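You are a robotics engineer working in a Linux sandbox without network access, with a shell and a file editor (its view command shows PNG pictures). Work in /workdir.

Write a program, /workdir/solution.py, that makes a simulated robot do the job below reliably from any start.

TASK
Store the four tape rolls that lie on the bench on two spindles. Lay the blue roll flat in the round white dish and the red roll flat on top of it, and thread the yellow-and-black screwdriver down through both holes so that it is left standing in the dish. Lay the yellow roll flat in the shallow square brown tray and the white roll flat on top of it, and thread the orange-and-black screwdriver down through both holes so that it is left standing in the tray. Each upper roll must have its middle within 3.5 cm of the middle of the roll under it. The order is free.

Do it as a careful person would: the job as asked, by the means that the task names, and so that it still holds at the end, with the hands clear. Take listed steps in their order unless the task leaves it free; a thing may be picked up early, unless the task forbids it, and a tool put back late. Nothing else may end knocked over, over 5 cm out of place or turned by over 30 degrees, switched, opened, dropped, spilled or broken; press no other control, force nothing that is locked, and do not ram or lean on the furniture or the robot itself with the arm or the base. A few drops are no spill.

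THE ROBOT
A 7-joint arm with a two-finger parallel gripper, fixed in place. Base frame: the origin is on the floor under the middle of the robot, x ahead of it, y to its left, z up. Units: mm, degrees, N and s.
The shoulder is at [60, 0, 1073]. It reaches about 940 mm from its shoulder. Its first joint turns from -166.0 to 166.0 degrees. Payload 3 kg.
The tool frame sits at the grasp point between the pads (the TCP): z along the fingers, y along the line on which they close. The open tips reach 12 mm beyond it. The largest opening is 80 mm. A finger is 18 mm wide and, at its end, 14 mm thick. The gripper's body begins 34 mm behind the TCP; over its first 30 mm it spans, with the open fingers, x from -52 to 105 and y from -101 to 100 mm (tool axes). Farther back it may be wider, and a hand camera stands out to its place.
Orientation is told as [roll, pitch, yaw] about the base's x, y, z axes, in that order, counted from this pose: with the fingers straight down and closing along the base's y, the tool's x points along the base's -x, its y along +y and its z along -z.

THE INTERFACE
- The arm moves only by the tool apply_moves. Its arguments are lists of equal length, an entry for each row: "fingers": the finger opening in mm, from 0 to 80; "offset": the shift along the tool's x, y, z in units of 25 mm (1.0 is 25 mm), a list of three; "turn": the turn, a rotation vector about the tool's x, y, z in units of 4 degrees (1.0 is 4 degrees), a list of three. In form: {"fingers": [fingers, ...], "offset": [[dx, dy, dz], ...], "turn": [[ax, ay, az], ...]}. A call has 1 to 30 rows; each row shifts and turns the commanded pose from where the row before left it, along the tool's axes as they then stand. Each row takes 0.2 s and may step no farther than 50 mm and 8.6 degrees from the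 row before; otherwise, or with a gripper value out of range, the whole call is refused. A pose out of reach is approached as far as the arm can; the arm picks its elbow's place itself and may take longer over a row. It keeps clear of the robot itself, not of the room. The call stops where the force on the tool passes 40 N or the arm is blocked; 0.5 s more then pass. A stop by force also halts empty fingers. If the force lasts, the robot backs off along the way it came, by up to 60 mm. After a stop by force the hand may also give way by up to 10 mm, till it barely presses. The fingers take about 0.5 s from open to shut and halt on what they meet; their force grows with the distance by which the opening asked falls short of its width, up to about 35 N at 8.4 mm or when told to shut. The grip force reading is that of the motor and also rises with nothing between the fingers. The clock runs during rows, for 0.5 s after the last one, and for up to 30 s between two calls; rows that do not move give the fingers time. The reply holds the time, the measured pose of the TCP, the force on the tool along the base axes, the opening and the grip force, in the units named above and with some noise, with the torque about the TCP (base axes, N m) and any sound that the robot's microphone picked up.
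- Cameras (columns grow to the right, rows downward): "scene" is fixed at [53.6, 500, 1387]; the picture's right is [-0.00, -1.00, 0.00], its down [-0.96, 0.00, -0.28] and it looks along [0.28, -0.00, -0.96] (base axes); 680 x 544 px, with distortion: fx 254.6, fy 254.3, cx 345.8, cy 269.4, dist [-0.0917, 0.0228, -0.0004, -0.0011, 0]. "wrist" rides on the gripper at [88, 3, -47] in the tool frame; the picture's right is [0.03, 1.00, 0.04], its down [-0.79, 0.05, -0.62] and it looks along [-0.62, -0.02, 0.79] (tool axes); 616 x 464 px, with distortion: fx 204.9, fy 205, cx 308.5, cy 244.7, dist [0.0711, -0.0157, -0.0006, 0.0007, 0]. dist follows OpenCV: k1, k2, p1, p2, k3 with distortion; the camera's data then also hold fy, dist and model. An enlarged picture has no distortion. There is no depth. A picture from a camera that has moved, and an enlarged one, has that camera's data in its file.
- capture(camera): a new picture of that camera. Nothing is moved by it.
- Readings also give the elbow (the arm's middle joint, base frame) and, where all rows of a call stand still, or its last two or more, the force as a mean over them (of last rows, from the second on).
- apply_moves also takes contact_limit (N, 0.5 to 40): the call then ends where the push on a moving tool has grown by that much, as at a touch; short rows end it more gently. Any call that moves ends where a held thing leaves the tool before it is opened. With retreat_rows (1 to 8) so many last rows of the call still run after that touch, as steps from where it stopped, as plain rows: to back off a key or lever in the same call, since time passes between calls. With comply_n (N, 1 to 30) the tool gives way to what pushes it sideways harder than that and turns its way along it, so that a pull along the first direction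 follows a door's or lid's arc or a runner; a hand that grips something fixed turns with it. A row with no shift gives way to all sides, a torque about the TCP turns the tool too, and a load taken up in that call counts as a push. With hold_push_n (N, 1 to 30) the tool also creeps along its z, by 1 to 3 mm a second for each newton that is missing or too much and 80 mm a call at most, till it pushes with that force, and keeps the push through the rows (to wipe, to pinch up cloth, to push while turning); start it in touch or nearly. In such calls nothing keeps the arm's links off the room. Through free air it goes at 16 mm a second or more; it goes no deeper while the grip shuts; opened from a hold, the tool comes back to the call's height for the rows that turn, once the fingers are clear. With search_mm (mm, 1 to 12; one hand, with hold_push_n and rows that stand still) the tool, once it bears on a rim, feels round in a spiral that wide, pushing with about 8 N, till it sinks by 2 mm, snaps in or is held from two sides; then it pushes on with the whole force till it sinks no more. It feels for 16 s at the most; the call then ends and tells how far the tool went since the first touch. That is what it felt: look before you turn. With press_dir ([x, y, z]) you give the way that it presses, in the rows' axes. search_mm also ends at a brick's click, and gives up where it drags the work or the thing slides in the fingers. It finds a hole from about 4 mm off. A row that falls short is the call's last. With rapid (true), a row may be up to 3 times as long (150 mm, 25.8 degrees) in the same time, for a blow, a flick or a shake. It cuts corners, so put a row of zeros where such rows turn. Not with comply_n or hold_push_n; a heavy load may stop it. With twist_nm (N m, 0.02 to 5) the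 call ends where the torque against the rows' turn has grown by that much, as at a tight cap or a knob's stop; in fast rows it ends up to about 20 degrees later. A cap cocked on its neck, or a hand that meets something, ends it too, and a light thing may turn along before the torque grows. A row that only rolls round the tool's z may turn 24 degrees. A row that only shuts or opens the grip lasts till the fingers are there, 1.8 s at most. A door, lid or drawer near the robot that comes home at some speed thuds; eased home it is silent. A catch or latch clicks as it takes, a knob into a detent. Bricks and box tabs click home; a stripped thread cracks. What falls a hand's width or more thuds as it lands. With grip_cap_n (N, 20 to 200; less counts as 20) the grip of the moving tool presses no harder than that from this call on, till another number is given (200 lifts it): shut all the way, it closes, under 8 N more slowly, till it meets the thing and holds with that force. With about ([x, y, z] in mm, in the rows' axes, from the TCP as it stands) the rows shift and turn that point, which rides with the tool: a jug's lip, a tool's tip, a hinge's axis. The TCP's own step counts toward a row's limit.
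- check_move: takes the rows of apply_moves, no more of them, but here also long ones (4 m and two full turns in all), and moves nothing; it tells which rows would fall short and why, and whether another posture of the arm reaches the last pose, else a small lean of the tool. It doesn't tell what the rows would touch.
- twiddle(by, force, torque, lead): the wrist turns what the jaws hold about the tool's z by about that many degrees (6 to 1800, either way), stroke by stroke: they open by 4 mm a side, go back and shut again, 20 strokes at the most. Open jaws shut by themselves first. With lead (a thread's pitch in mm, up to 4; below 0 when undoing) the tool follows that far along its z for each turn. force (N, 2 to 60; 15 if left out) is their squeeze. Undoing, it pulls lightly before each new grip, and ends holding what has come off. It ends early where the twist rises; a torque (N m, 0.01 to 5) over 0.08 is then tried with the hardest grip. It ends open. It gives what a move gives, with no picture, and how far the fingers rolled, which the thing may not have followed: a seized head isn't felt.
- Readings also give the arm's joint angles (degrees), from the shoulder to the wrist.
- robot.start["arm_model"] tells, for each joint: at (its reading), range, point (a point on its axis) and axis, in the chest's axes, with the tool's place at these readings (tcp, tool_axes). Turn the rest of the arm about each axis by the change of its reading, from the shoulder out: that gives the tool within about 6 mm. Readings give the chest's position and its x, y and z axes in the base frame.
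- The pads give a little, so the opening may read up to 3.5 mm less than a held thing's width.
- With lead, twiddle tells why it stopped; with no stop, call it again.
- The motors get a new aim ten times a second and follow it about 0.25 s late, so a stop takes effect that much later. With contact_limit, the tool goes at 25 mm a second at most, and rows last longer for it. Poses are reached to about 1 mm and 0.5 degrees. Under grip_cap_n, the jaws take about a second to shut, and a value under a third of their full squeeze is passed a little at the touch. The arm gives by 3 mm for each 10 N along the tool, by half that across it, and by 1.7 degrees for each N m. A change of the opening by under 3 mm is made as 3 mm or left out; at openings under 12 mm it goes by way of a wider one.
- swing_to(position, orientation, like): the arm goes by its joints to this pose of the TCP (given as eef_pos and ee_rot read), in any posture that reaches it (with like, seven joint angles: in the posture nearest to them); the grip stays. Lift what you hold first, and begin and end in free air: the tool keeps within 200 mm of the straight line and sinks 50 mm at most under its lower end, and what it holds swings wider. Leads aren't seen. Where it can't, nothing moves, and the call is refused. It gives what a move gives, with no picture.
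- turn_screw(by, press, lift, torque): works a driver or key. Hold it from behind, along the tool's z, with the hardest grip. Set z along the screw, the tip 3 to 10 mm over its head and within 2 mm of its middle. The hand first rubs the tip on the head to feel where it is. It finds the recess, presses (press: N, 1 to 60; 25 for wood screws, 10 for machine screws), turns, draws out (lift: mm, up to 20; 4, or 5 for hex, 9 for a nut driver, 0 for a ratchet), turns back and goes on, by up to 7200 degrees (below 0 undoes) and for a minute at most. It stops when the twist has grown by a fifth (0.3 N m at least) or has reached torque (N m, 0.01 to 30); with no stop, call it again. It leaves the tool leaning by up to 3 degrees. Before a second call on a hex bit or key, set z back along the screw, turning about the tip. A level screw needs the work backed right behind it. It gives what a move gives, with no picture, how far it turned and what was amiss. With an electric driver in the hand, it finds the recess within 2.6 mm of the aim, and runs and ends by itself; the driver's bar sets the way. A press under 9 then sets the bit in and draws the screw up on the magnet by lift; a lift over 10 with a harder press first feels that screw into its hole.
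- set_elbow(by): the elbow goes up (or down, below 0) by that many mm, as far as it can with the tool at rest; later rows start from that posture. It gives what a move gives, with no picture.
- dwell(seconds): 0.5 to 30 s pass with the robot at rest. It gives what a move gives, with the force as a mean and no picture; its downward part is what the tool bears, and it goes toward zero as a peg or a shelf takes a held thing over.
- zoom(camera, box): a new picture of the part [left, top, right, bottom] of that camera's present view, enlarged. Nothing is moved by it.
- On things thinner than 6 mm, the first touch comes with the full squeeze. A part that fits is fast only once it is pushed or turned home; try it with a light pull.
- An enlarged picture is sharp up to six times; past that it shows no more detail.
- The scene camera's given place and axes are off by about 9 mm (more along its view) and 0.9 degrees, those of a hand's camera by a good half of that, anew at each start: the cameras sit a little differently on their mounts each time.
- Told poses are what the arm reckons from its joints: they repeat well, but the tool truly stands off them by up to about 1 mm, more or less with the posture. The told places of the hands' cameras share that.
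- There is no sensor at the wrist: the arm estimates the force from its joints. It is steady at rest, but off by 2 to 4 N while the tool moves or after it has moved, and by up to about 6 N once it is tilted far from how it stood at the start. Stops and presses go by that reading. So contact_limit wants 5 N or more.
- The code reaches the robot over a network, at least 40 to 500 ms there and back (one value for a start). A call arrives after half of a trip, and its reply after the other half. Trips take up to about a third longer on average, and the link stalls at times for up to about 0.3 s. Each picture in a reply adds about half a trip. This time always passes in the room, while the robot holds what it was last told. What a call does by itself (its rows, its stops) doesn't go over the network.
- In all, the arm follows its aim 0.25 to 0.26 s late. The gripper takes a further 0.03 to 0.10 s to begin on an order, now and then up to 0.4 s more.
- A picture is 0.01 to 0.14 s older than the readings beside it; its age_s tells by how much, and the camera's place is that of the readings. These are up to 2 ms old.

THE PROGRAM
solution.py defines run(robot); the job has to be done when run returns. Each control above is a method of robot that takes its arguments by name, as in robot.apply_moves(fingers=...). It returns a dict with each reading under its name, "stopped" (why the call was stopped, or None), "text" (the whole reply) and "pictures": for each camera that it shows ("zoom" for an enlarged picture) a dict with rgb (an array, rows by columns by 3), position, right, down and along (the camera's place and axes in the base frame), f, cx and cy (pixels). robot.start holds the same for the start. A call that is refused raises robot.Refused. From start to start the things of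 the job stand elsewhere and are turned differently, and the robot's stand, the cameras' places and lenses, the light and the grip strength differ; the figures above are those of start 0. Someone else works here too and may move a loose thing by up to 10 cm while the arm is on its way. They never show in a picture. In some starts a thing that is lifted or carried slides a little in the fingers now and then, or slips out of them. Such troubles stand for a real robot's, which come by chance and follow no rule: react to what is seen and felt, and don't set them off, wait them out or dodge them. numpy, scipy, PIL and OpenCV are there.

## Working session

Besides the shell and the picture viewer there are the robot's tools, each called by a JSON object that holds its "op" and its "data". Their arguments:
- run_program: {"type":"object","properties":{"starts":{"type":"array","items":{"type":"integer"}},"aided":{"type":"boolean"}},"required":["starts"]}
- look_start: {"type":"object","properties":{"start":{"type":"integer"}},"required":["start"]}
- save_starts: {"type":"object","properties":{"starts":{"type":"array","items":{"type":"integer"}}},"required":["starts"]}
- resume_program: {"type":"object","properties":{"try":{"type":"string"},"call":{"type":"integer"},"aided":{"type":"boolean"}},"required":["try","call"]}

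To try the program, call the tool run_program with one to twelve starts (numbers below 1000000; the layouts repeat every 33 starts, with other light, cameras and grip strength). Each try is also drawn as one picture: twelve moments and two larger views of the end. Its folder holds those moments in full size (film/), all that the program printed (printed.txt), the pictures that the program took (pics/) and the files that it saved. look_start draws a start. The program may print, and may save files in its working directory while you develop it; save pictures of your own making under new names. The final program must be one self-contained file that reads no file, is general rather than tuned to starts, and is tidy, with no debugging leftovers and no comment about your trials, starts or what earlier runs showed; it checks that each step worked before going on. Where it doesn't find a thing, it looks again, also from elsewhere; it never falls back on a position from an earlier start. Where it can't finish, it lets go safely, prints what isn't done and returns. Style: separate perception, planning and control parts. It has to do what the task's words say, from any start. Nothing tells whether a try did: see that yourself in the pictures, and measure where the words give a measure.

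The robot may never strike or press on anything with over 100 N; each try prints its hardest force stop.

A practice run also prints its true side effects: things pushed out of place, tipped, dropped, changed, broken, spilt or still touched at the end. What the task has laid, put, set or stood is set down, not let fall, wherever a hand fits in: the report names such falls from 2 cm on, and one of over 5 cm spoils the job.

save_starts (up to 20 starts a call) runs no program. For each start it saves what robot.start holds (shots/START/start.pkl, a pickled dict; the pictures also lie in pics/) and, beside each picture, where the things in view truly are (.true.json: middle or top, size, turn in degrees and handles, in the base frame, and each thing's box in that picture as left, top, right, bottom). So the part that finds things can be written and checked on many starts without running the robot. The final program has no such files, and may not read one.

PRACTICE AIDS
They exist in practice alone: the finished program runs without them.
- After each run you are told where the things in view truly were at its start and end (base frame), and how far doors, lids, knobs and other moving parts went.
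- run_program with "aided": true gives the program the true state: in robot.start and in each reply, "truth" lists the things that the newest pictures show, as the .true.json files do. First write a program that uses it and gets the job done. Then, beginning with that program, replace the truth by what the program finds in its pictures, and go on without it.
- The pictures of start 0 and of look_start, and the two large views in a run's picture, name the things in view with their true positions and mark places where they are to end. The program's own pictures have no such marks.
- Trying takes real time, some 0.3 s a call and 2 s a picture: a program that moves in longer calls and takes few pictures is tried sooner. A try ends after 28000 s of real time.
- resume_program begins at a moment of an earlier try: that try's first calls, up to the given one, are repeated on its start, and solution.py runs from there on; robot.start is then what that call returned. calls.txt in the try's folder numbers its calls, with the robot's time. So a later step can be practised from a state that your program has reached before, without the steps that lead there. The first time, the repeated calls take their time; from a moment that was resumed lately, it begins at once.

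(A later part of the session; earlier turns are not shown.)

```bash
cd /workdir; cat > dev/lib0.py <<'E'
import numpy as np, pickle, time
from scipy.spatial.transform import Rotation as Rot
R0=np.diag([-1.,1.,-1.])
def rot(axis,deg): 
    a=np.asarray(axis,float); return Rot.from_rotvec(a/np.linalg.norm(a)*np.radians(deg)).as_matrix()
def down(yaw): return rot([0,0,1],yaw)@R0
class Arm:
    def __init__(s,robot):
        s.r=robot; s.f=80.; s.take(robot.start); s.log=[]
    def take(s,rep):
        s.last=rep
        if 'eef_pos' in rep:
            s.p=np.array(rep['eef_pos'],float); s.R=Rot.from_euler('xyz',rep['ee_rot'],degrees=True).as_matrix()@R0
        if 'truth' in rep: s.truth=rep['truth']
        return rep
    def rows(s,p,R,step=40,turn=8):
        rv=Rot.from_matrix(s.R.T@R).as_rotvec(); d=np.asarray(p)-s.p
        n=max(1,int(np.ceil(max(np.linalg.norm(d)/step,np.degrees(np.linalg.norm(rv))/turn))))
        off=[((s.R@Rot.from_rotvec(rv*i/n).as_matrix()).T@d/n/25).tolist() for i in range(n)]
        return off,[(np.degrees(rv)/n/4).tolist()]*n
    def go(s,p,R=None,f=None,step=40,turn=8,**kw):
        if R is None:R=s.R
        if f is not None:s.f=float(f)
        off,tr=s.rows(p,R,step,turn)
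        for i in range(0,len(off),30):
            rep=s.take(s.r.apply_moves(fingers=[s.f]*len(off[i:i+30]),offset=off[i:i+30],turn=tr[i:i+30],**kw))
            if rep['stopped']:break
        print('go',np.round(p,1),'err',np.round(s.p-p,1),round(np.degrees(Rot.from_matrix(s.R.T@R).magnitude()),2),'F',rep['wrist_force'],'T',rep['wrist_torque'],'w',rep['width'],rep['grasp_force'],'q',rep['joint angles'],rep['stopped'],'t',rep['time'],list(rep['pictures']))
        return rep
    def grip(s,f,**kw):
        s.f=float(f)
        rep=s.take(s.r.apply_moves(fingers=[s.f]*3,offset=[[0,0,0]]*3,turn=[[0,0,0]]*3,**kw))
        print('grip',f,rep['eef_pos'],rep['width'],rep['grasp_force'],rep['wrist_force']);return rep
    def cap(s,cam='wrist',box=None):
        rep=s.take(s.r.capture(camera=cam) if box is None else s.r.zoom(camera=cam,box=box))
        s.log.append(rep);return rep
    def save(s): pickle.dump(s.log,open('log.pkl','wb'))
E
cat > dev/e1.py <<'E'
def run(robot):
    a=Arm(robot)
    print(robot.start['truth'])
    for az,yaw in [(10,10),(35,35),(60,60),(85,85),(45,-15),(45,105)]:
        p=np.array([60+560*np.cos(np.radians(az)),560*np.sin(np.radians(az)),1100])
        rep=a.go(p,down(yaw))
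        print(rep['text'])
        rep=a.cap(); print(rep['text']); print(list(rep))
        if az==35:
            rep=a.cap('wrist',[154,30,462,262]);print(rep['text']);print({k:(v if k!='rgb' else v.shape) for k,v in rep['pictures']['zoom'].items()})
            rep=a.cap('wrist',[400,100,500,200]);print({k:(v if k!='rgb' else v.shape) for k,v in rep['pictures']['zoom'].items()})
    rep=a.cap('scene',[370,80,450,150]);print({k:(v if k!='rgb' else v.shape) for k,v in rep['pictures']['zoom'].items()})
    off,tr=a.rows([813+60,248,860],down(90),step=200,turn=60)
    print(robot.check_move(fingers=[80]*len(off),offset=off,turn=tr))
    a.save()
E
cat dev/lib0.py dev/e1.py > solution.py
```

```text
(no output)
```

{"op": "run_program", "data": {"starts": [0], "aided": true}}

```text
start 0: the program ran to its end; ended at 18 s after 16 calls; force stops 0; side effects: none; picture: runs/003_start0/film.png
truly, at the start (base frame, mm): parcel tape roll middle [658.0, 205.0, 843.0], turned -139.0 degrees; trinket dish middle [648.0, 344.0, 831.0], turned -151.0 degrees; parcel tape roll middle [842.0, 62.0, 843.0], turned 28.0 degrees; flat screwdriver middle [297.0, 650.0, 834.0], turned -139.0 degrees; trinket dish top [648.0, 344.0, 827.0], turned -151.0 degrees; parcel tape roll middle [309.0, 526.0, 843.0], turned 120.0 degrees; brown tray top [524.0, 477.0, 822.0], turned -48.0 degrees; parcel tape roll middle [813.0, 248.0, 843.0], turned 150.0 degrees; cross screwdriver middle [162.0, 750.0, 834.0], turned -176.0 degrees
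truly, at the end (base frame, mm): parcel tape roll middle [658.0, 205.0, 843.0], turned -139.0 degrees; trinket dish middle [648.0, 344.0, 831.0], turned -151.0 degrees; parcel tape roll middle [842.0, 62.0, 843.0], turned 28.0 degrees; flat screwdriver middle [297.0, 650.0, 834.0], turned -139.0 degrees; trinket dish top [648.0, 344.0, 827.0], turned -151.0 degrees; parcel tape roll middle [309.0, 526.0, 843.0], turned 120.0 degrees; brown tray top [524.0, 477.0, 822.0], turned -48.0 degrees; parcel tape roll middle [813.0, 248.0, 843.0], turned 150.0 degrees; cross screwdriver middle [162.0, 750.0, 834.0], turned -176.0 degrees; tray middle [524.0, 477.0, 834.0], turned -48.0 degrees; earphones box middle [652.0, 589.0, 836.0], turned -44.0 degrees; bike lamp box middle [557.0, 661.0, 841.0], turned -49.0 degrees; order carton front flap middle [841.0, 464.0, 972.0], turned to 138.5 degrees (shut 0.0, open 170.0); postal scale tare button middle [444.0, 766.0, 848.0], slid to -0.0 (shut 0.0, open 3.0)
truly, parts that move: order carton front flap turns from 0 (shut) to 170 (open) degrees: 138.5 at the start, 138.5 to 138.5 on the way, 138.5 at the end; postal scale tare button slides from 0 (shut) to 3 (open) mm: -0 at the start, -0 to -0 on the way, -0 at the end
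e_s': 0.083, 'rgb': (545, 680, 3)}
{'stopped': None, 'text': 'would fall short: row 3 (row 3: the arm is stretched; short by 60.0 mm and 2.0 degrees; no clear posture reaches the last pose from here)', 'would fall short': 'row 3 (row 3: the arm is stretched; short by 60.0 mm and 2.0 degrees; no clear posture reaches the last pose from here)', 'truth': [{'name': 'parcel tape roll', 'centre': [658.0, 205.0, 843.0], 'size': [104.0, 104.0, 48.0], 'yaw': -139.0, 'tilt': 0, 'foot_top_z': [819.0, 867.0]}, {'name': 'trinket dish', 'centre': [648.0, 344.0, 831.0], 'size': [110.0, 110.0, 24.0], 'yaw': -151.0, 'tilt': 0, 'foot_top_z': [819.0, 843.0]}, {'name': 'parcel tape roll', 'centre': [842.0, 62.0, 843.0], 'size': [104.0, 104.0, 48.0], 'yaw': 28.0, 'tilt': 0, 'foot_top_z': [819.0, 867.0]}, {'name': 'flat screwdriver', 'centre': [297.0, 650.0, 834.0], 'size': [214.0, 34.0, 31.0], 'yaw': -139.0, 'tilt': 0, 'foot_top_z': [819.0, 849.0], 'handles': [[342.0, 690.0, 833.0]]}, {'name': 'trinket dish', 'top': [648.0, 344.0, 827.0], 'size': [55.0, 55.0], 'yaw': -151.0}, {'name': 'parcel tape roll', 'centre': [309.0, 526.0, 843.0], 'size': [104.0, 104.0, 48.0], 'yaw': 120.0, 'tilt': 0, 'foot_top_z': [819.0, 867.0]}, {'name': 'brown tray', 'top': [524.0, 477.0, 822.0], 'size': [150.0, 130.0], 'yaw': -48.0}, {'name': 'parcel tape roll', 'centre': [813.0, 248.0, 843.0], 'size': [104.0, 104.0, 48.0], 'yaw': 150.0, 'tilt': 0, 'foot_top_z': [819.0, 867.0]}, {'name': 'cross screwdriver', 'centre': [162.0, 750.0, 834.0], 'size': [204.0, 34.0, 31.0], 'yaw': -176.0, 'tilt': 0, 'foot_top_z': [819.0, 849.0], 'handles': [[218.0, 754.0, 833.0]]}, {'name': 'tray', 'centre': [524.0, 477.0, 834.0], 'size': [160.0, 140.0, 30.0], 'yaw': -48.0, 'tilt': 0, 'foot_top_z': [819.0, 849.0]}, {'name': 'earphones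 box', 'centre': [652.0, 589.0, 836.0], 'size': [90.0, 60.0, 35.0], 'yaw': -44.0, 'tilt': 0, 'foot_top_z': [819.0, 854.0]}, {'name': 'bike lamp box', 'centre': [557.0, 661.0, 841.0], 'size': [110.0, 70.0, 45.0], 'yaw': -49.0, 'tilt': 0, 'foot_top_z': [819.0, 864.0]}, {'name': 'order carton front flap', 'centre': [841.0, 464.0, 972.0], 'handles': [[825.0, 450.0, 991.0]], 'moves': 'turns', 'axis': [0.66, -0.75, 0.0], 'pivot': [864.0, 485.0, 945.0], 'now': 138.5, 'shut_open': [0.0, 170.0]}, {'name': 'postal scale tare button', 'centre': [444.0, 766.0, 848.0], 'handles': [[444.0, 766.0, 852.0]], 'moves': 'slides', 'axis': [0.0, 0.0, -1.0], 'now': -0.0, 'shut_open': [0.0, 3.0]}], 'pictures': {}}
```

```bash
cd /workdir; ls runs runs/003_start0 runs/003_start0/pics; cut -c1-420 runs/003_start0/printed.txt | grep -vE '^(chest|elbow|wrist_|width|grasp|joint|time|ee)' | head -40; cat runs/003_start0/calls.txt | cut -c1-150
```

```text
runs:
003_start0

runs/003_start0:
calls.txt
film
film.png
log.pkl
pics
printed.txt
solution.py

runs/003_start0/pics:
000_scene.json
000_scene.png
000_wrist.json
000_wrist.png
002_wrist.json
002_wrist.png
004_wrist.json
004_wrist.png
005_zoom.json
005_zoom.png
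006_zoom.json
006_zoom.png
009_wrist.json
009_wrist.png
011_wrist.json
011_wrist.png
014_wrist.json
014_wrist.png
016_wrist.json
016_wrist.png
017_zoom.json
017_zoom.png
[{'name': 'parcel tape roll', 'centre': [658.0, 205.0, 843.0], 'size': [104.0, 104.0, 48.0], 'yaw': -139.0, 'tilt': 0, 'foot_top_z': [819.0, 867.0]}, {'name': 'trinket dish', 'centre': [648.0, 344.0, 831.0], 'size': [110.0, 110.0, 24.0], 'yaw': -151.0, 'tilt': 0, 'foot_top_z': [819.0, 843.0]}, {'name': 'parcel tape roll', 'centre': [842.0, 62.0, 843.0], 'size': [104.0, 104.0, 48.0], 'yaw': 28.0, 'tilt': 0, 'foot_top_
go [ 611.5   97.2 1100. ] err [ 1.  -0.1 -0.8] 0.36 F [-0.3, -0.9, 0.4] T [0.18, -0.08, -0.13] w 80.0 0.0 q [10.5, 1.2, -0.5, 112.8, -0.3, 66.2, 0.1] None t 1.8 []
taken
['stopped', 'text', 'taken', 'truth', 'pictures']
go [ 518.7  321.2 1100. ] err [-0.5  0.6  1.8] 0.32 F [-0.1, -1.6, 0.6] T [0.17, -0.09, -0.15] w 80.0 0.1 q [22.7, 0.7, 12.5, 113.2, -0.2, 65.8, 0.3] None t 4.2 []
taken
['stopped', 'text', 'taken', 'truth', 'pictures']
2.07 times; it has an f, cx and cy of its own
{'position': array([ 444.4,  272.6, 1148.3]), 'right': array([-0.5956,  0.8022, -0.0427]), 'down': array([0.6144, 0.489 , 0.6192]), 'along': array([ 0.5176,  0.3425, -0.7841]), 'f': 423.5, 'cx': 309.3, 'cy': 423.0, 'age_s': 0.085, 'rgb': (462, 616, 3)}
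{'position': array([ 444.3,  272.5, 1148.3]), 'right': array([-0.5956,  0.8022, -0.0426]), 'down': array([0.6144, 0.4889, 0.6193]), 'along': array([ 0.5176,  0.3426, -0.784 ]), 'f': 982.0, 'cx': -339.4, 'cy': 665.5, 'age_s': 0.086, 'rgb': (462, 616, 3)}
go [ 340.  485. 1100.] err [-1.  -0.3  0.3] 0.1 F [0.5, -0.8, 0.1] T [0.15, 0.02, -0.1] w 80.0 0.1 q [34.9, 0.9, 25.3, 113.2, -0.5, 66.0, 0.4] None t 7.2 []
taken
['stopped', 'text', 'taken', 'truth', 'pictures']
go [ 108.8  557.9 1100. ] err [-0.3 -1.   0.9] 0.41 F [0.6, -0.3, 0.8] T [0.09, 0.03, -0.19] w 80.0 0.2 q [47.0, 0.7, 38.2, 113.5, -0.5, 65.6, 0.3] None t 9.6 []
taken
['stopped', 'text', 'taken', 'truth', 'pictures']
go [ 456.  396. 1100.] err [ 0.1 -0.5  0.6] 0.17 F [-0.4, 0.2, -0.2] T [0.01, 0.04, -0.22] w 80.0 0.1 q [25.0, 0.9, 20.0, 113.1, -0.3, 66.0, 60.2] None t 13.2 []
taken
['stopped', 'text', 'taken', 'truth', 'pictures']
go [ 456.  396. 1100.] err [ 0.7  0.3 -0.3] 0.66 F [-1.0, -1.7, 0.3] T [0.27, -0.12, -0.02] w 80.0 0.2 q [23.8, 1.4, 21.5, 112.5, -0.8, 66.7, -59.8] None t 17.4 []
taken
['stopped', 'text', 'taken', 'truth', 'pictures']
{'position': array([  53.6,  500. , 1387. ]), 'right': array([-0.0031, -1.    ,  0.    ]), 'down': array([-0.9594,  0.003 , -0.2819]), 'along': array([ 2.819e-01, -9.000e-04, -9.594e-01]), 'f': 1743.1, 'cx': -125.4, 'cy': 1380.6, 'age_s': 0.083, 'rgb': (545, 680, 3)}
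{'stopped': None, 'text': 'would fall short: row 3 (row 3: the arm is stretched; short by 60.0 mm and 2.0 degrees; no clear posture reaches the last pose from here)', 'would fall short': 'row 3 (row 3: the arm is stretched; short by 60.0 mm and 2.0 degrees; no clear posture reaches the last pose from here)', 'truth': [{'name': 'parcel tape roll', 'centre': [658.0, 205.0, 843.0], 'size': [104.0, 104.0, 48.0], 'yaw': -
1 1.8 s apply_moves
2 2.0 s capture
3 4.2 s apply_moves
4 4.4 s capture
5 4.7 s zoom
6 5.0 s zoom
7 7.2 s apply_moves
8 7.4 s capture
9 9.6 s apply_moves
10 9.8 s capture
11 13.2 s apply_moves
12 13.4 s capture
13 17.4 s apply_moves
14 17.6 s capture
15 17.9 s zoom
16 18.2 s check_move
```

```bash
cd /workdir; cat > dev/sheet.py <<'E'
import sys,cv2,numpy as np
def sheet(ims,out,cols=3,w=616):
    h=int(w*464/616)
    g=[cv2.resize(i,(w,h),interpolation=cv2.INTER_AREA) for i in ims]
    while len(g)%cols:g.append(g[0]*0)
    cv2.imwrite(out,np.vstack([np.hstack(g[i:i+cols]) for i in range(0,len(g),cols)]))
if __name__=='__main__':
    sheet([cv2.imread(f) for f in sys.argv[3:]],'/workdir/view/s.png',int(sys.argv[1]),int(sys.argv[2]))
E
cd runs/003_start0/pics; python3 ../../../dev/sheet.py 3 616 002_wrist.png 004_wrist.png 005_zoom.png 009_wrist.png 011_wrist.png 017_zoom.png
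```

```text
(no output)
```

View /workdir/view/s.png

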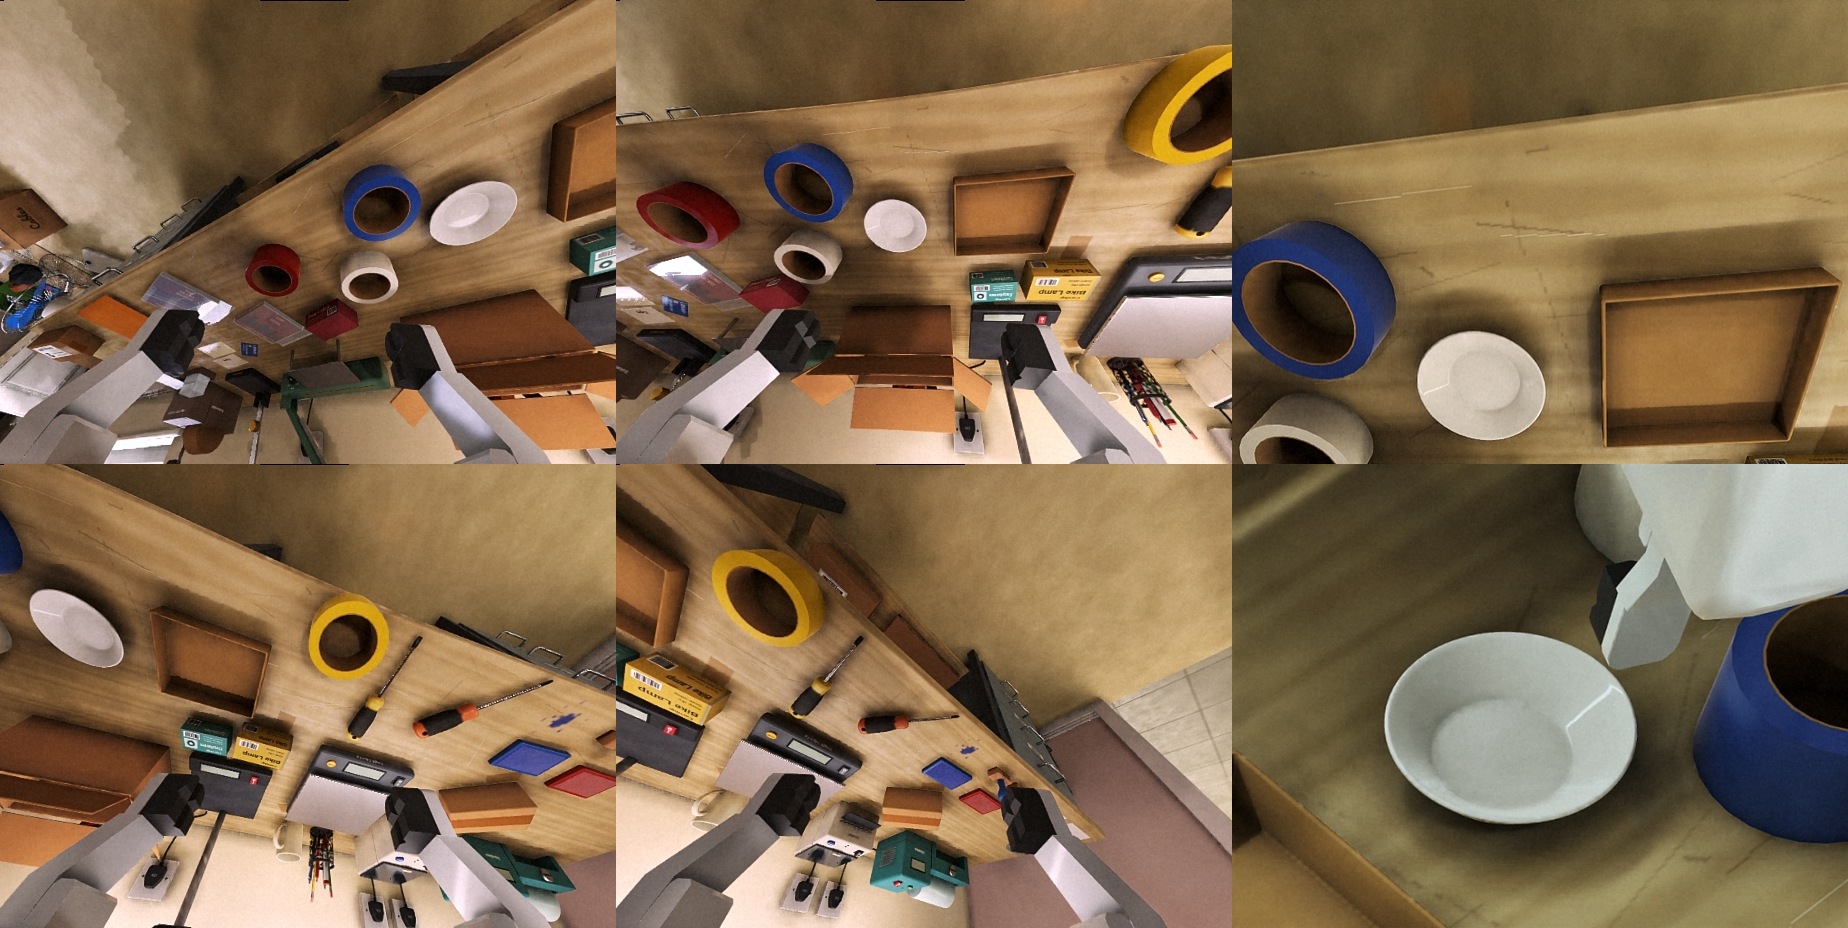

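```bash
cd /workdir; cat > dev/e2.py <<'E'
def parse(things):
    o={};rolls=[]
    for x in things:
        n=x['name']
        if n=='parcel tape roll': rolls.append(x)
        elif n=='trinket dish' and 'centre' in x:o['dish']=x
        elif n=='brown tray':o['tray']=dict(x,centre=x['top'])
        elif n=='flat screwdriver':o['sy']=x
        elif n=='cross screwdriver':o['so']=x
    for k,r in zip(['blue','red','yellow','white'],rolls):o[k]=r
    return o
def u(d): return np.array([np.cos(np.radians(d)),np.sin(np.radians(d)),0])
Z=np.array([0,0,1.])
def azi(c): return np.degrees(np.arctan2(c[1],c[0]-60))
def run(robot):
    a=Arm(robot)
    def show(k): x=parse(a.truth)[k]; print('   TRUE',k,x['centre'],x['yaw'],x['tilt'],x['foot_top_z'],x.get('handles'))
    B=parse(a.truth)['dish']['foot_top_z'][0]
    for k,dst,h,rel in [('blue','dish',22,0),('yellow','tray',3,0),('white','yellow',51,80),('red','blue',70,60)]:
        c=np.array(parse(a.truth)[k]['centre']); yaw=azi(c)+rel
        R=down(yaw); g=c+45*R[:,1]; g[2]=B+48-16
        a.go(g+Z*130,R,f=50); a.cap()
        c=np.array(parse(a.truth)[k]['centre']);g=c+45*R[:,1]; g[2]=B+48-16
        a.go(g+Z*40,R); a.go(g,R,contact_limit=10); a.cap(); a.grip(0); show(k)
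        a.go(g+Z*100,R,step=20); show(k); a.cap()
        print(a.take(robot.dwell(seconds=1))['text'])
        d=np.array(parse(a.truth)[dst]['centre']); t=d+45*R[:,1]; t[2]=B+h+32
        a.go([t[0],t[1],g[2]+100],R,step=25); a.go(t+Z*12,R,step=20); show(k); a.cap()
        a.go(t-Z*8,R,step=1.5,contact_limit=5); show(k)
        a.grip(45); show(k)
        a.go(a.p+Z*80,R,step=20); show(k); a.cap()
    a.save()
E
cat dev/lib0.py dev/e2.py > solution.py
```

```text
(no output)
```

{"op": "run_program", "data": {"starts": [0], "aided": true}}

```text
start 0: the program ran to its end; ended at 95 s after 64 calls; force stops 0; side effects: none; picture: runs/004_start0/film.png
truly, at the start (base frame, mm): parcel tape roll middle [658.0, 205.0, 843.0], turned -139.0 degrees; trinket dish middle [648.0, 344.0, 831.0], turned -151.0 degrees; parcel tape roll middle [842.0, 62.0, 843.0], turned 28.0 degrees; flat screwdriver middle [297.0, 650.0, 834.0], turned -139.0 degrees; trinket dish top [648.0, 344.0, 827.0], turned -151.0 degrees; parcel tape roll middle [309.0, 526.0, 843.0], turned 120.0 degrees; brown tray top [524.0, 477.0, 822.0], turned -48.0 degrees; parcel tape roll middle [813.0, 248.0, 843.0], turned 150.0 degrees; cross screwdriver middle [162.0, 750.0, 834.0], turned -176.0 degrees
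truly, at the end (base frame, mm): parcel tape roll middle [647.0, 345.0, 867.0], turned -139.0 degrees; trinket dish middle [648.0, 344.0, 831.0], turned -151.0 degrees; parcel tape roll middle [646.0, 350.0, 915.0], turned 31.0 degrees; flat screwdriver middle [297.0, 650.0, 834.0], turned -139.0 degrees; parcel tape roll middle [521.0, 482.0, 847.0], turned 122.0 degrees; parcel tape roll middle [519.0, 485.0, 895.0], turned 153.0 degrees; cross screwdriver middle [162.0, 750.0, 834.0], turned -176.0 degrees; tray middle [521.0, 479.0, 834.0], turned -48.0 degrees; order carton front flap middle [841.0, 464.0, 972.0], turned to 138.5 degrees (shut 0.0, open 170.0); earphones box middle [652.0, 589.0, 836.0], turned -44.0 degrees; bike lamp box middle [557.0, 661.0, 841.0], turned -49.0 degrees; order carton left flap middle [819.0, 664.0, 963.0], turned to 146.2 degrees (shut 0.0, open 170.0); order carton middle [928.0, 541.0, 879.0], turned -48.0 degrees; barcode scanner power switch middle [654.0, 753.0, 842.0], turned to -10.0 degrees (shut -10.0, open 10.0); order carton right flap middle [1037.0, 418.0, 963.0], turned to 146.4 degrees (shut 0.0, open 170.0); door chime box middle [986.0, 219.0, 839.0], turned -33.0 degrees
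truly, parts that move: order carton front flap turns from 0 (shut) to 170 (open) degrees: 138.5 at the start, 138.5 to 138.5 on the way, 138.5 at the end; order carton right flap turns from 0 (shut) to 170 (open) degrees: 146.4 at the start, 146.4 to 146.4 on the way, 146.4 at the end; order carton left flap turns from 0 (shut) to 170 (open) degrees: 146.2 at the start, 146.2 to 146.2 on the way, 146.2 at the end; barcode scanner power switch turns from -10 (shut) to 10 (open) degrees: -10 at the start, -10 to -10 on the way, -10 at the end; postal scale tare button slides from 0 (shut) to 3 (open) mm: -0 at the start, -0 to -0 on the way, -0 at the end; postal scale power switch turns from -10 (shut) to 10 (open) degrees: -10 at the start, -10 to -10 on the way, -10 at the end
.32 F [-1.1, -1.4, -0.5] T [0.07, -0.11, -0.13] w 44.9 0.0 q [23.5, 21.8, 27.8, 105.4, -11.8, 55.8, -41.9] None t 69.0 []
   TRUE white [519.0, 485.0, 895.0] 153.0 0 [871.0, 919.0] None
go [801.4  81.3 981. ] err [-0.1  1.   1.8] 0.03 F [-0.9, -0.4, 0.8] T [0.05, -0.15, -0.03] w 49.9 0.0 q [-0.4, 41.8, 10.0, 70.4, -7.2, 68.4, -54.7] None t 73.5 []
go [801.4  81.3 891. ] err [-0.1 -0.6  0.7] 0.11 F [0.4, -0.6, 1.3] T [0.13, -0.02, -0.1] w 49.9 0.1 q [-0.4, 47.3, 9.3, 74.5, -8.1, 58.8, -54.3] None t 75.0 []
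go [801.4  81.3 851. ] err [ 0.4 -0.7 -0.5] 0.03 F [-1.1, -0.1, 0.4] T [-0.01, -0.09, -0.04] w 49.9 0.1 q [-0.2, 50.9, 9.0, 74.4, -8.5, 55.3, -54.1] None t 78.1 []
grip 0 [801.7, 80.7, 850.2] 15.7 35.1 [-1.1, 0.1, 0.5]
   TRUE red [842.0, 65.0, 843.0] 31.0 0 [819.0, 867.0] None
go [801.4  81.3 951. ] err [-0.3  0.1 -0.5] 0.23 F [0.7, 0.1, -2.5] T [-0.08, 0.16, -0.04] w 15.7 34.4 q [-0.6, 43.4, 9.9, 72.3, -7.5, 65.0, -54.6] None t 81.9 []
   TRUE red [841.0, 66.0, 943.0] 31.0 0 [918.0, 967.0] None
time: 83.9
eef_pos: [801.1, 81.4, 951.0]
ee_rot: [0.1, 0.1, 64.5]
wrist_force: [0.7, 0.1, -2.4]
mean force: [0.73, 0.04, -2.34]
wrist_torque: [-0.08, 0.16, -0.04]
width: 15.7
grasp_force: 34.4
joint angles: [-0.6, 43.4, 9.9, 72.3, -7.5, 65.0, -54.6]
elbow: [336.0, 11.0, 1247.2]
chest position: [-0.1, 0.1, 1073.0]
chest axes: [[1.0, 0.0, 0.0], [0.0, 1.0, 0.0], [0.0, 0.0, 1.0]]
go [606.4 364.3 951. ] err [0.3 0.3 0.7] 0.19 F [-0.1, -0.8, -1.5] T [0.01, 0.19, -0.11] w 15.7 34.9 q [18.9, 26.9, 16.8, 100.6, -9.3, 54.1, -24.9] None t 87.4 []
go [606.4 364.3 933. ] err [-0.2  0.9  0. ] 0.11 F [-0.8, -0.4, -0.6] T [0.08, 0.01, -0.08] w 15.7 34.8 q [19.1, 28.3, 16.5, 101.3, -9.8, 51.8, -24.6] None t 88.3 []
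   TRUE red [646.0, 350.0, 925.0] 31.0 0 [901.0, 950.0] None
go [606.4 364.3 913. ] err [-0.9  0.8  9. ] 0.32 F [1.2, -0.5, 1.5] T [0.12, 0.27, -0.18] w 15.7 35.2 q [19.3, 29.0, 16.3, 102.0, -10.4, 50.3, -24.2] stopped in row 11: the force on the tool changed by as much as was asked; the commanded pose now lies on the row's line, as far along as the tool got t 91.5 []
   TRUE red [646.0, 350.0, 915.0] 31.0 0 [891.0, 939.0] None
grip 45 [605.5, 365.1, 922.0] 44.7 0.0 [1.1, -0.7, 1.3]
   TRUE red [646.0, 350.0, 915.0] 31.0 0 [891.0, 939.0] None
go [ 605.5  365.1 1002. ] err [ 0.3 -0.7  0.2] 0.52 F [-0.1, -0.2, -0.5] T [-0.07, -0.02, -0.02] w 44.7 0.0 q [18.3, 23.3, 17.7, 98.2, -7.9, 60.0, -26.4] None t 94.5 []
   TRUE red [646.0, 350.0, 915.0] 31.0 0 [891.0, 939.0] None
```

```bash
cd /workdir; cut -c1-130 runs/004_start0/printed.txt | grep -E '^(go|grip|   TRUE|mean)' | head -50; cd runs/004_start0/pics; python3 ../../../dev/sheet.py 4 480 $(ls 0*_wrist.png | sed -n '2,6p;9,10p;12,13p;15p;20,21p')
```

```text
go [643.4 247.6 981. ] err [ 0.8 -0.2 -0.6] 0.1 F [-0.2, -1.0, 1.1] T [0.17, -0.1, -0.03] w 49.9 0.0 q [16.4, 20.0, 7.2, 105.4, -2
go [643.4 247.6 891. ] err [-0.5  0.   0.6] 0.19 F [0.0, -0.3, 1.2] T [0.04, -0.04, -0.14] w 49.9 0.1 q [16.8, 27.4, 6.6, 108.5, -
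go [643.4 247.6 851. ] err [ 0.1 -0.5  0. ] 0.1 F [-0.6, -0.6, 1.5] T [0.18, -0.02, -0.11] w 49.9 0.1 q [17.1, 31.7, 6.1, 108.4, -
grip 0 [643.5, 246.7, 851.3] 16.5 35.3 [-0.2, -0.2, 2.4]
   TRUE blue [657.0, 205.0, 843.0] -139.0 0 [819.0, 867.0] None
go [643.4 247.6 951. ] err [-0.   0.2 -0.9] 0.1 F [-0.4, 0.9, -3.0] T [0.13, 0.07, -0.06] w 16.5 34.8 q [16.5, 22.3, 7.1, 106.8, -
   TRUE blue [657.0, 207.0, 941.0] -139.0 0 [917.0, 966.0] None
mean force: [0.27, -0.24, -1.79]
go [633.4 386.6 951. ] err [-0.3 -0.6  0.2] 0.28 F [0.3, -1.7, -1.3] T [0.34, -0.07, 0.01] w 16.5 34.6 q [26.2, 32.0, 9.4, 91.4, -
go [633.4 386.6 885. ] err [-0.4  0.6 -0.3] 0.25 F [0.4, -1.3, -0.2] T [0.23, 0.17, -0.15] w 16.5 35.0 q [26.6, 37.4, 8.8, 92.8, -
   TRUE blue [647.0, 346.0, 876.0] -139.0 0 [851.0, 900.0] None
go [633.4 386.6 865. ] err [ 0.1  0.3 10.3] 0.23 F [0.1, -0.4, 0.5] T [0.2, 0.0, -0.06] w 16.5 35.3 q [26.9, 38.4, 8.5, 92.8, -7.1
   TRUE blue [647.0, 346.0, 867.0] -139.0 0 [843.0, 891.0] None
grip 45 [633.6, 386.9, 875.2] 45.5 0.1 [0.0, -0.1, 1.6]
   TRUE blue [647.0, 345.0, 867.0] -139.0 0 [843.0, 891.0] None
go [633.6 386.9 955.2] err [-0.7 -0.8  0. ] 0.4 F [-0.3, -0.2, -0.9] T [0.11, -0.06, -0.05] w 45.5 0.1 q [26.1, 31.6, 9.4, 91.6, -
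   TRUE blue [647.0, 345.0, 867.0] -139.0 0 [843.0, 891.0] None
go [268.3 545.3 981. ] err [0.4 0.1 1.2] 0.17 F [-0.5, -0.6, 0.6] T [0.11, -0.17, -0.06] w 50.5 0.0 q [42.0, 13.3, 28.2, 116.9, -7
go [268.3 545.3 891. ] err [-0.1 -0.3 -0.3] 0.19 F [0.2, -0.4, 1.2] T [-0.14, 0.04, -0.19] w 50.5 0.0 q [44.1, 22.5, 25.4, 119.7, 
go [268.3 545.3 851. ] err [ 0.2 -0.3  0.1] 0.23 F [-1.0, -0.7, 1.4] T [0.04, -0.09, -0.1] w 50.5 0.1 q [45.6, 27.1, 23.4, 119.6, 
grip 0 [268.3, 544.9, 851.0] 15.9 34.8 [-0.5, -1.1, 1.2]
   TRUE yellow [308.0, 528.0, 843.0] 121.0 0 [819.0, 867.0] None
go [268.3 545.3 951. ] err [0.4 0.6 0.1] 0.24 F [-0.4, 0.2, -1.4] T [0.19, 0.01, -0.18] w 15.9 34.8 q [42.3, 16.1, 27.8, 118.4, -1
   TRUE yellow [308.0, 530.0, 942.0] 122.0 0 [918.0, 967.0] None
mean force: [-0.46, 0.29, -1.14]
go [483.3 496.3 951. ] err [-0.7 -0.2 -0.5] 0.28 F [-1.0, -1.6, -1.1] T [0.14, 0.01, -0.09] w 15.9 34.9 q [31.1, 26.6, 20.8, 101.8
go [483.3 496.3 866. ] err [0.1 0.4 0.1] 0.46 F [-0.2, 0.4, 0.2] T [-0.01, -0.02, -0.03] w 15.9 35.4 q [32.8, 34.3, 18.5, 103.3, -
   TRUE yellow [523.0, 481.0, 858.0] 122.0 0 [834.0, 882.0] None
go [483.3 496.3 846. ] err [0.5 0.4 8.9] 0.36 F [-1.0, -1.2, 1.4] T [0.1, -0.14, -0.04] w 15.9 34.7 q [33.0, 35.4, 18.1, 103.4, -1
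   TRUE yellow [523.0, 480.0, 847.0] 122.0 0 [823.0, 871.0] None
grip 45 [483.9, 496.7, 854.9] 44.9 0.0 [-0.3, -0.7, 1.1]
   TRUE yellow [521.0, 482.0, 847.0] 122.0 0 [823.0, 871.0] None
go [483.9 496.7 934.9] err [-0.2 -0.4 -0.3] 0.16 F [0.4, -0.6, -0.4] T [0.04, -0.07, -0.09] w 44.9 0.1 q [31.1, 27.9, 20.6, 102.5,
   TRUE yellow [521.0, 482.0, 847.0] 122.0 0 [823.0, 871.0] None
go [768.5 241.6 981. ] err [ 1.1 -0.4  0.7] 0.58 F [0.0, 0.6, -1.0] T [0.01, -0.06, -0.09] w 49.9 0.1 q [6.4, 43.7, 18.6, 68.7, -1
go [768.5 241.6 891. ] err [0.3 0.5 0.1] 0.48 F [-0.1, -1.1, -0.1] T [0.24, -0.11, -0.11] w 49.9 0.1 q [7.1, 48.8, 17.0, 73.5, -15
go [768.5 241.6 851. ] err [-0.3  0.1 -0.5] 0.43 F [-0.3, -1.6, 1.6] T [0.21, -0.06, -0.07] w 49.9 0.1 q [7.5, 52.5, 16.3, 73.0, -
grip 0 [768.3, 241.5, 851.0] 15.9 35.1 [-1.0, -1.0, 1.4]
   TRUE white [811.0, 250.0, 843.0] 153.0 0 [819.0, 867.0] None
go [768.5 241.6 951. ] err [-0.8  0.5  0.3] 0.28 F [-0.1, -1.1, -1.9] T [0.01, 0.11, -0.12] w 15.9 35.2 q [6.8, 44.8, 17.9, 71.3, 
   TRUE white [810.0, 251.0, 943.0] 153.0 0 [919.0, 967.0] None
mean force: [0.14, -0.66, -1.65]
go [476.5 475.6 951. ] err [0.6 1.1 1.3] 0.28 F [0.6, -1.3, -1.0] T [0.09, 0.11, -0.14] w 15.9 35.3 q [24.2, 24.3, 27.0, 106.6, -1
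go [476.5 475.6 914. ] err [-0.2 -0.2 -0.3] 0.2 F [0.2, -0.5, -0.5] T [0.1, -0.01, -0.16] w 15.9 35.4 q [25.1, 27.4, 25.6, 108.1, 
   TRUE white [519.0, 485.0, 906.0] 153.0 0 [881.0, 930.0] None
go [476.5 475.6 894. ] err [0.1 0.1 9. ] 0.23 F [0.7, 0.1, 1.6] T [-0.03, -0.07, -0.13] w 15.9 34.5 q [25.5, 28.5, 25.2, 108.1, -1
   TRUE white [519.0, 485.0, 895.0] 153.0 0 [871.0, 919.0] None
grip 45 [476.6, 475.7, 903.1] 44.9 0.1 [0.7, -0.2, 1.0]
   TRUE white [519.0, 485.0, 895.0] 153.0 0 [871.0, 919.0] None
go [476.6 475.7 983.1] err [ 0.5 -0.6 -1. ] 0.32 F [-1.1, -1.4, -0.5] T [0.07, -0.11, -0.13] w 44.9 0.0 q [23.5, 21.8, 27.8, 105.4
```

View /workdir/view/s.png

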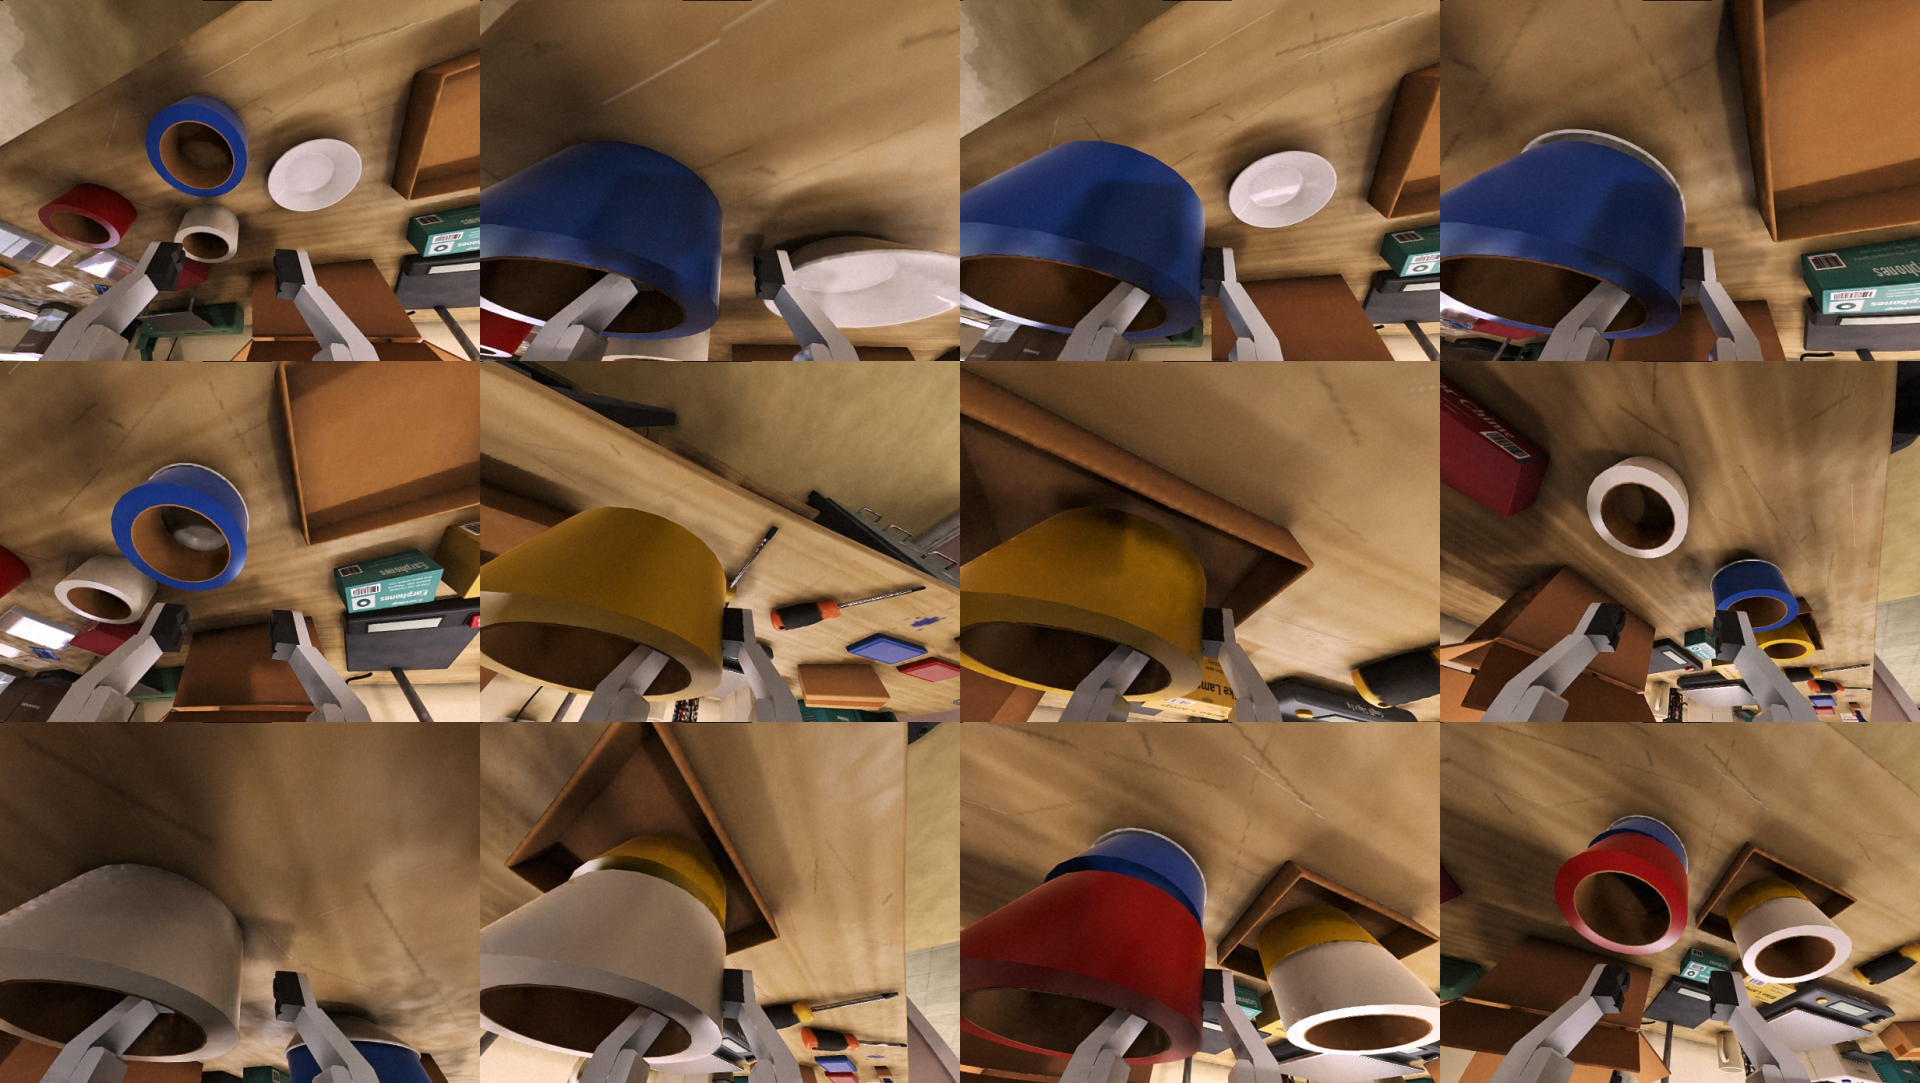

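```bash
cd /workdir; sed -n '1,/^def azi/p' dev/e2.py > dev/e_common.py; cat > dev/e3.py <<'E'
def ori(yaw,phi=0): return rot(Z,yaw)@rot([0,1,0],-phi)@R0
def run(robot):
    a=Arm(robot); a.f=60.
    B=819.
    def show(k):
        x=parse(a.truth).get(k)
        if x: print('   TRUE',k,x['centre'],x['yaw'],x['tilt'],x['foot_top_z'],x.get('handles'))
    a.go(a.p+Z*80)
    for k,c,yaw,L,dst,fl,hyaw,phi,lean in [('sy',[297,650,834.],221,214,[647,347],8,180,0,13),('so',[162,750,834.],184,204,[520,483],3,180,15,17)]:
        c=np.array(c); g=c-u(yaw)*(L/2-42); g[2]=B+15
        a.go([g[0],g[1],1080],ori(140)); a.go(g+Z*110+u(yaw)*50,ori(yaw)); a.cap(); a.cap('wrist',[158,60,458,300]); show(k)
        a.go(c+Z*90+u(yaw-90)*60,ori(yaw-90)); a.cap(); a.cap('wrist',[68,0,548,200]); show(k)
        R=ori(yaw,phi)
        a.go(g+Z*90,R); a.go(g+Z*30,R); a.go(g,R,contact_limit=8); a.cap(); a.grip(0); show(k)
        a.go(g+Z*60,R,step=15); show(k); a.cap()
        a.go(g+Z*200,R,step=25)
        d=L-42
        top=np.array([dst[0],dst[1],B+140+d])
        a.go([g[0],g[1],top[2]],ori(hyaw,phi-90),step=25,turn=6); show(k)
        a.go(top,ori(hyaw,phi-90),step=25); show(k); a.cap(); a.cap('scene')
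        a.go(top-Z*70,ori(hyaw,phi-90),step=15)
        R=ori(hyaw,phi-90+lean); ax=rot(Z,hyaw)@rot([0,1,0],90-lean)@np.array([1.,0,0])
        tip=np.array([dst[0],dst[1],B+fl])
        a.go(tip+Z*15-ax*d,R,step=10,turn=3); show(k)
        a.go(tip-Z*6-ax*d,R,step=1.5,contact_limit=5); show(k); a.cap(); a.cap('scene',[280,20,520,212])
        a.grip(42); show(k); a.grip(70); show(k)
        a.take(robot.dwell(seconds=2)); show(k)
        a.go(a.p-R[:,2]*60+Z*20,R,step=15); show(k); a.cap()
        a.go(a.p+Z*100,R); a.take(robot.dwell(seconds=5)); show(k); a.cap('scene',[280,20,520,212])
    a.save()
E
cat dev/lib0.py dev/e_common.py dev/e3.py > solution.py
```

```text
(no output)
```

{"op": "resume_program", "data": {"try": "004_start0", "call": 64, "aided": true}}

```text
start 0: the program ran to its end; ended at 204 s after 65 calls; force stops 0; side effects: none; picture: runs/005_start0/film.png
truly, at the start (base frame, mm): parcel tape roll middle [658.0, 205.0, 843.0], turned -139.0 degrees; trinket dish middle [648.0, 344.0, 831.0], turned -151.0 degrees; parcel tape roll middle [842.0, 62.0, 843.0], turned 28.0 degrees; flat screwdriver middle [297.0, 650.0, 834.0], turned -139.0 degrees; trinket dish top [648.0, 344.0, 827.0], turned -151.0 degrees; parcel tape roll middle [309.0, 526.0, 843.0], turned 120.0 degrees; brown tray top [524.0, 477.0, 822.0], turned -48.0 degrees; parcel tape roll middle [813.0, 248.0, 843.0], turned 150.0 degrees; cross screwdriver middle [162.0, 750.0, 834.0], turned -176.0 degrees
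truly, at the end (base frame, mm): parcel tape roll middle [647.0, 345.0, 867.0], turned -139.0 degrees; trinket dish middle [648.0, 344.0, 831.0], turned -151.0 degrees; parcel tape roll middle [646.0, 349.0, 915.0], turned 31.0 degrees; flat screwdriver middle [628.0, 335.0, 925.0], turned 19.0 degrees; parcel tape roll middle [521.0, 482.0, 847.0], turned 122.0 degrees; brown tray top [521.0, 479.0, 822.0], turned -48.0 degrees; parcel tape roll middle [522.0, 485.0, 895.0], turned 153.0 degrees; cross screwdriver middle [551.0, 483.0, 921.0], turned -179.0 degrees; tray middle [521.0, 479.0, 834.0], turned -48.0 degrees; earphones box middle [652.0, 589.0, 836.0], turned -44.0 degrees; bike lamp box middle [557.0, 661.0, 841.0], turned -49.0 degrees; order carton front flap middle [841.0, 464.0, 972.0], turned to 138.5 degrees (shut 0.0, open 170.0); order carton left flap middle [819.0, 664.0, 963.0], turned to 146.2 degrees (shut 0.0, open 170.0); postal scale tare button middle [444.0, 766.0, 848.0], slid to -0.0 (shut 0.0, open 3.0); barcode scanner power switch middle [654.0, 753.0, 842.0], turned to -10.0 degrees (shut -10.0, open 10.0)
truly, parts that move: order carton front flap turns from 0 (shut) to 170 (open) degrees: 138.5 at the start, 138.5 to 138.5 on the way, 138.5 at the end; order carton right flap turns from 0 (shut) to 170 (open) degrees: 146.4 at the start, 146.4 to 146.4 on the way, 146.4 at the end; order carton left flap turns from 0 (shut) to 170 (open) degrees: 146.2 at the start, 146.2 to 146.2 on the way, 146.2 at the end; barcode scanner power switch turns from -10 (shut) to 10 (open) degrees: -10 at the start, -10 to -10 on the way, -10 at the end; postal scale tare button slides from 0 (shut) to 3 (open) mm: -0 at the start, -0 to -0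 on the way, -0 at the end; postal scale power switch turns from -10 (shut) to 10 (open) degrees: -10 at the start, -10 to -10 on the way, -10 at the end; label printer print button slides from 0 (shut) to 3 (open) mm: -0 at the start, -0 to -0 on the way, -0 at the end
8 35.0 q [55.5, 64.8, 39.0, 52.4, -21.1, 75.1, -101.4] None t 169.8 []
   TRUE so [162.0, 750.0, 893.0] -176.0 0 [878.0, 909.0] [[218.0, 754.0, 893.0]]
go [ 221.9  754.2 1034. ] err [-0.4 -0.8  0.6] 0.41 F [-0.7, -1.3, -0.7] T [0.17, -0.23, 0.0] w 32.8 33.9 q [63.2, 63.7, 38.1, 29.3, -19.3, 95.7, -102.1] None t 172.3 []
go [ 221.9  754.2 1121. ] err [-0.2  0.8 -0.3] 0.34 F [-1.0, 0.0, -1.7] T [0.29, -0.57, -0.17] w 32.8 35.2 q [86.9, 44.9, 9.8, 63.3, -81.1, 90.9, -71.4] None t 176.2 []
   TRUE so [222.0, 755.0, 1061.0] 33.0 90 [959.0, 1164.0] [[222.0, 755.0, 1118.0]]
go [ 520.  483. 1121.] err [-0.7 -2.   0.7] 0.24 F [-1.8, 0.4, -1.1] T [0.34, -0.63, -0.24] w 32.8 34.9 q [59.0, 8.3, -2.9, 116.6, -96.4, 53.6, -57.2] None t 180.3 []
   TRUE so [520.0, 482.0, 1062.0] 37.0 90 [960.0, 1165.0] [[520.0, 481.0, 1119.0]]
go [ 520.  483. 1051.] err [-0.2 -0.2  0. ] 0.34 F [-1.3, 0.1, -0.5] T [0.3, -0.47, -0.09] w 32.8 34.7 q [58.9, 14.7, -2.5, 117.6, -101.1, 55.1, -48.9] None t 182.6 []
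go [567.4 483.  991.9] err [-0.2  0.2  0.2] 0.52 F [-0.6, -0.1, -0.9] T [0.11, -0.37, -0.19] w 32.8 34.8 q [51.1, 22.7, -2.5, 109.3, -87.9, 39.1, -60.5] None t 184.9 []
   TRUE so [551.0, 484.0, 935.0] 178.0 74 [833.0, 1037.0] [[567.0, 484.0, 989.0]]
go [567.4 483.  970.9] err [1.2 0.1 9.2] 0.22 F [-1.4, -0.3, 0.4] T [0.22, -0.45, -0.1] w 32.8 35.1 q [51.1, 23.9, -2.5, 109.0, -88.4, 39.0, -59.7] stopped in row 12: the force on the tool changed by as much as was asked; the commanded pose now lies on the row's line, as far along as the tool got t 187.9 []
   TRUE so [551.0, 484.0, 923.0] 179.0 73 [821.0, 1025.0] [[568.0, 484.0, 977.0]]
grip 42 [568.6, 483.1, 980.1] 41.8 0.0 [-1.6, -0.5, 0.0]
   TRUE so [551.0, 483.0, 921.0] -179.0 69 [821.0, 1022.0] [[572.0, 484.0, 974.0]]
grip 70 [568.6, 483.1, 980.1] 69.9 0.2 [-1.6, -0.5, 0.0]
   TRUE so [551.0, 483.0, 921.0] -179.0 69 [821.0, 1022.0] [[572.0, 484.0, 974.0]]
   TRUE so [551.0, 483.0, 921.0] -179.0 69 [821.0, 1022.0] [[572.0, 484.0, 974.0]]
go [ 517.7  483.1 1031.9] err [-0.2 -0.9 -0.9] 0.11 F [0.2, -0.3, -0.5] T [0.16, -0.37, -0.1] w 69.9 0.0 q [53.1, 14.3, 0.0, 115.9, -83.5, 43.0, -63.5] None t 196.0 []
   TRUE so [551.0, 483.0, 921.0] -179.0 69 [821.0, 1022.0] [[572.0, 484.0, 974.0]]
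go [ 517.5  482.2 1131. ] err [-0.1  0.1  1.5] 0.21 F [-0.3, -1.0, -0.8] T [0.19, -0.48, -0.04] w 69.9 0.1 q [52.0, 6.5, 1.7, 113.3, -72.9, 45.8, -78.0] None t 197.6 []
   TRUE so [551.0, 483.0, 921.0] -179.0 69 [821.0, 1022.0] [[572.0, 484.0, 974.0]]
```

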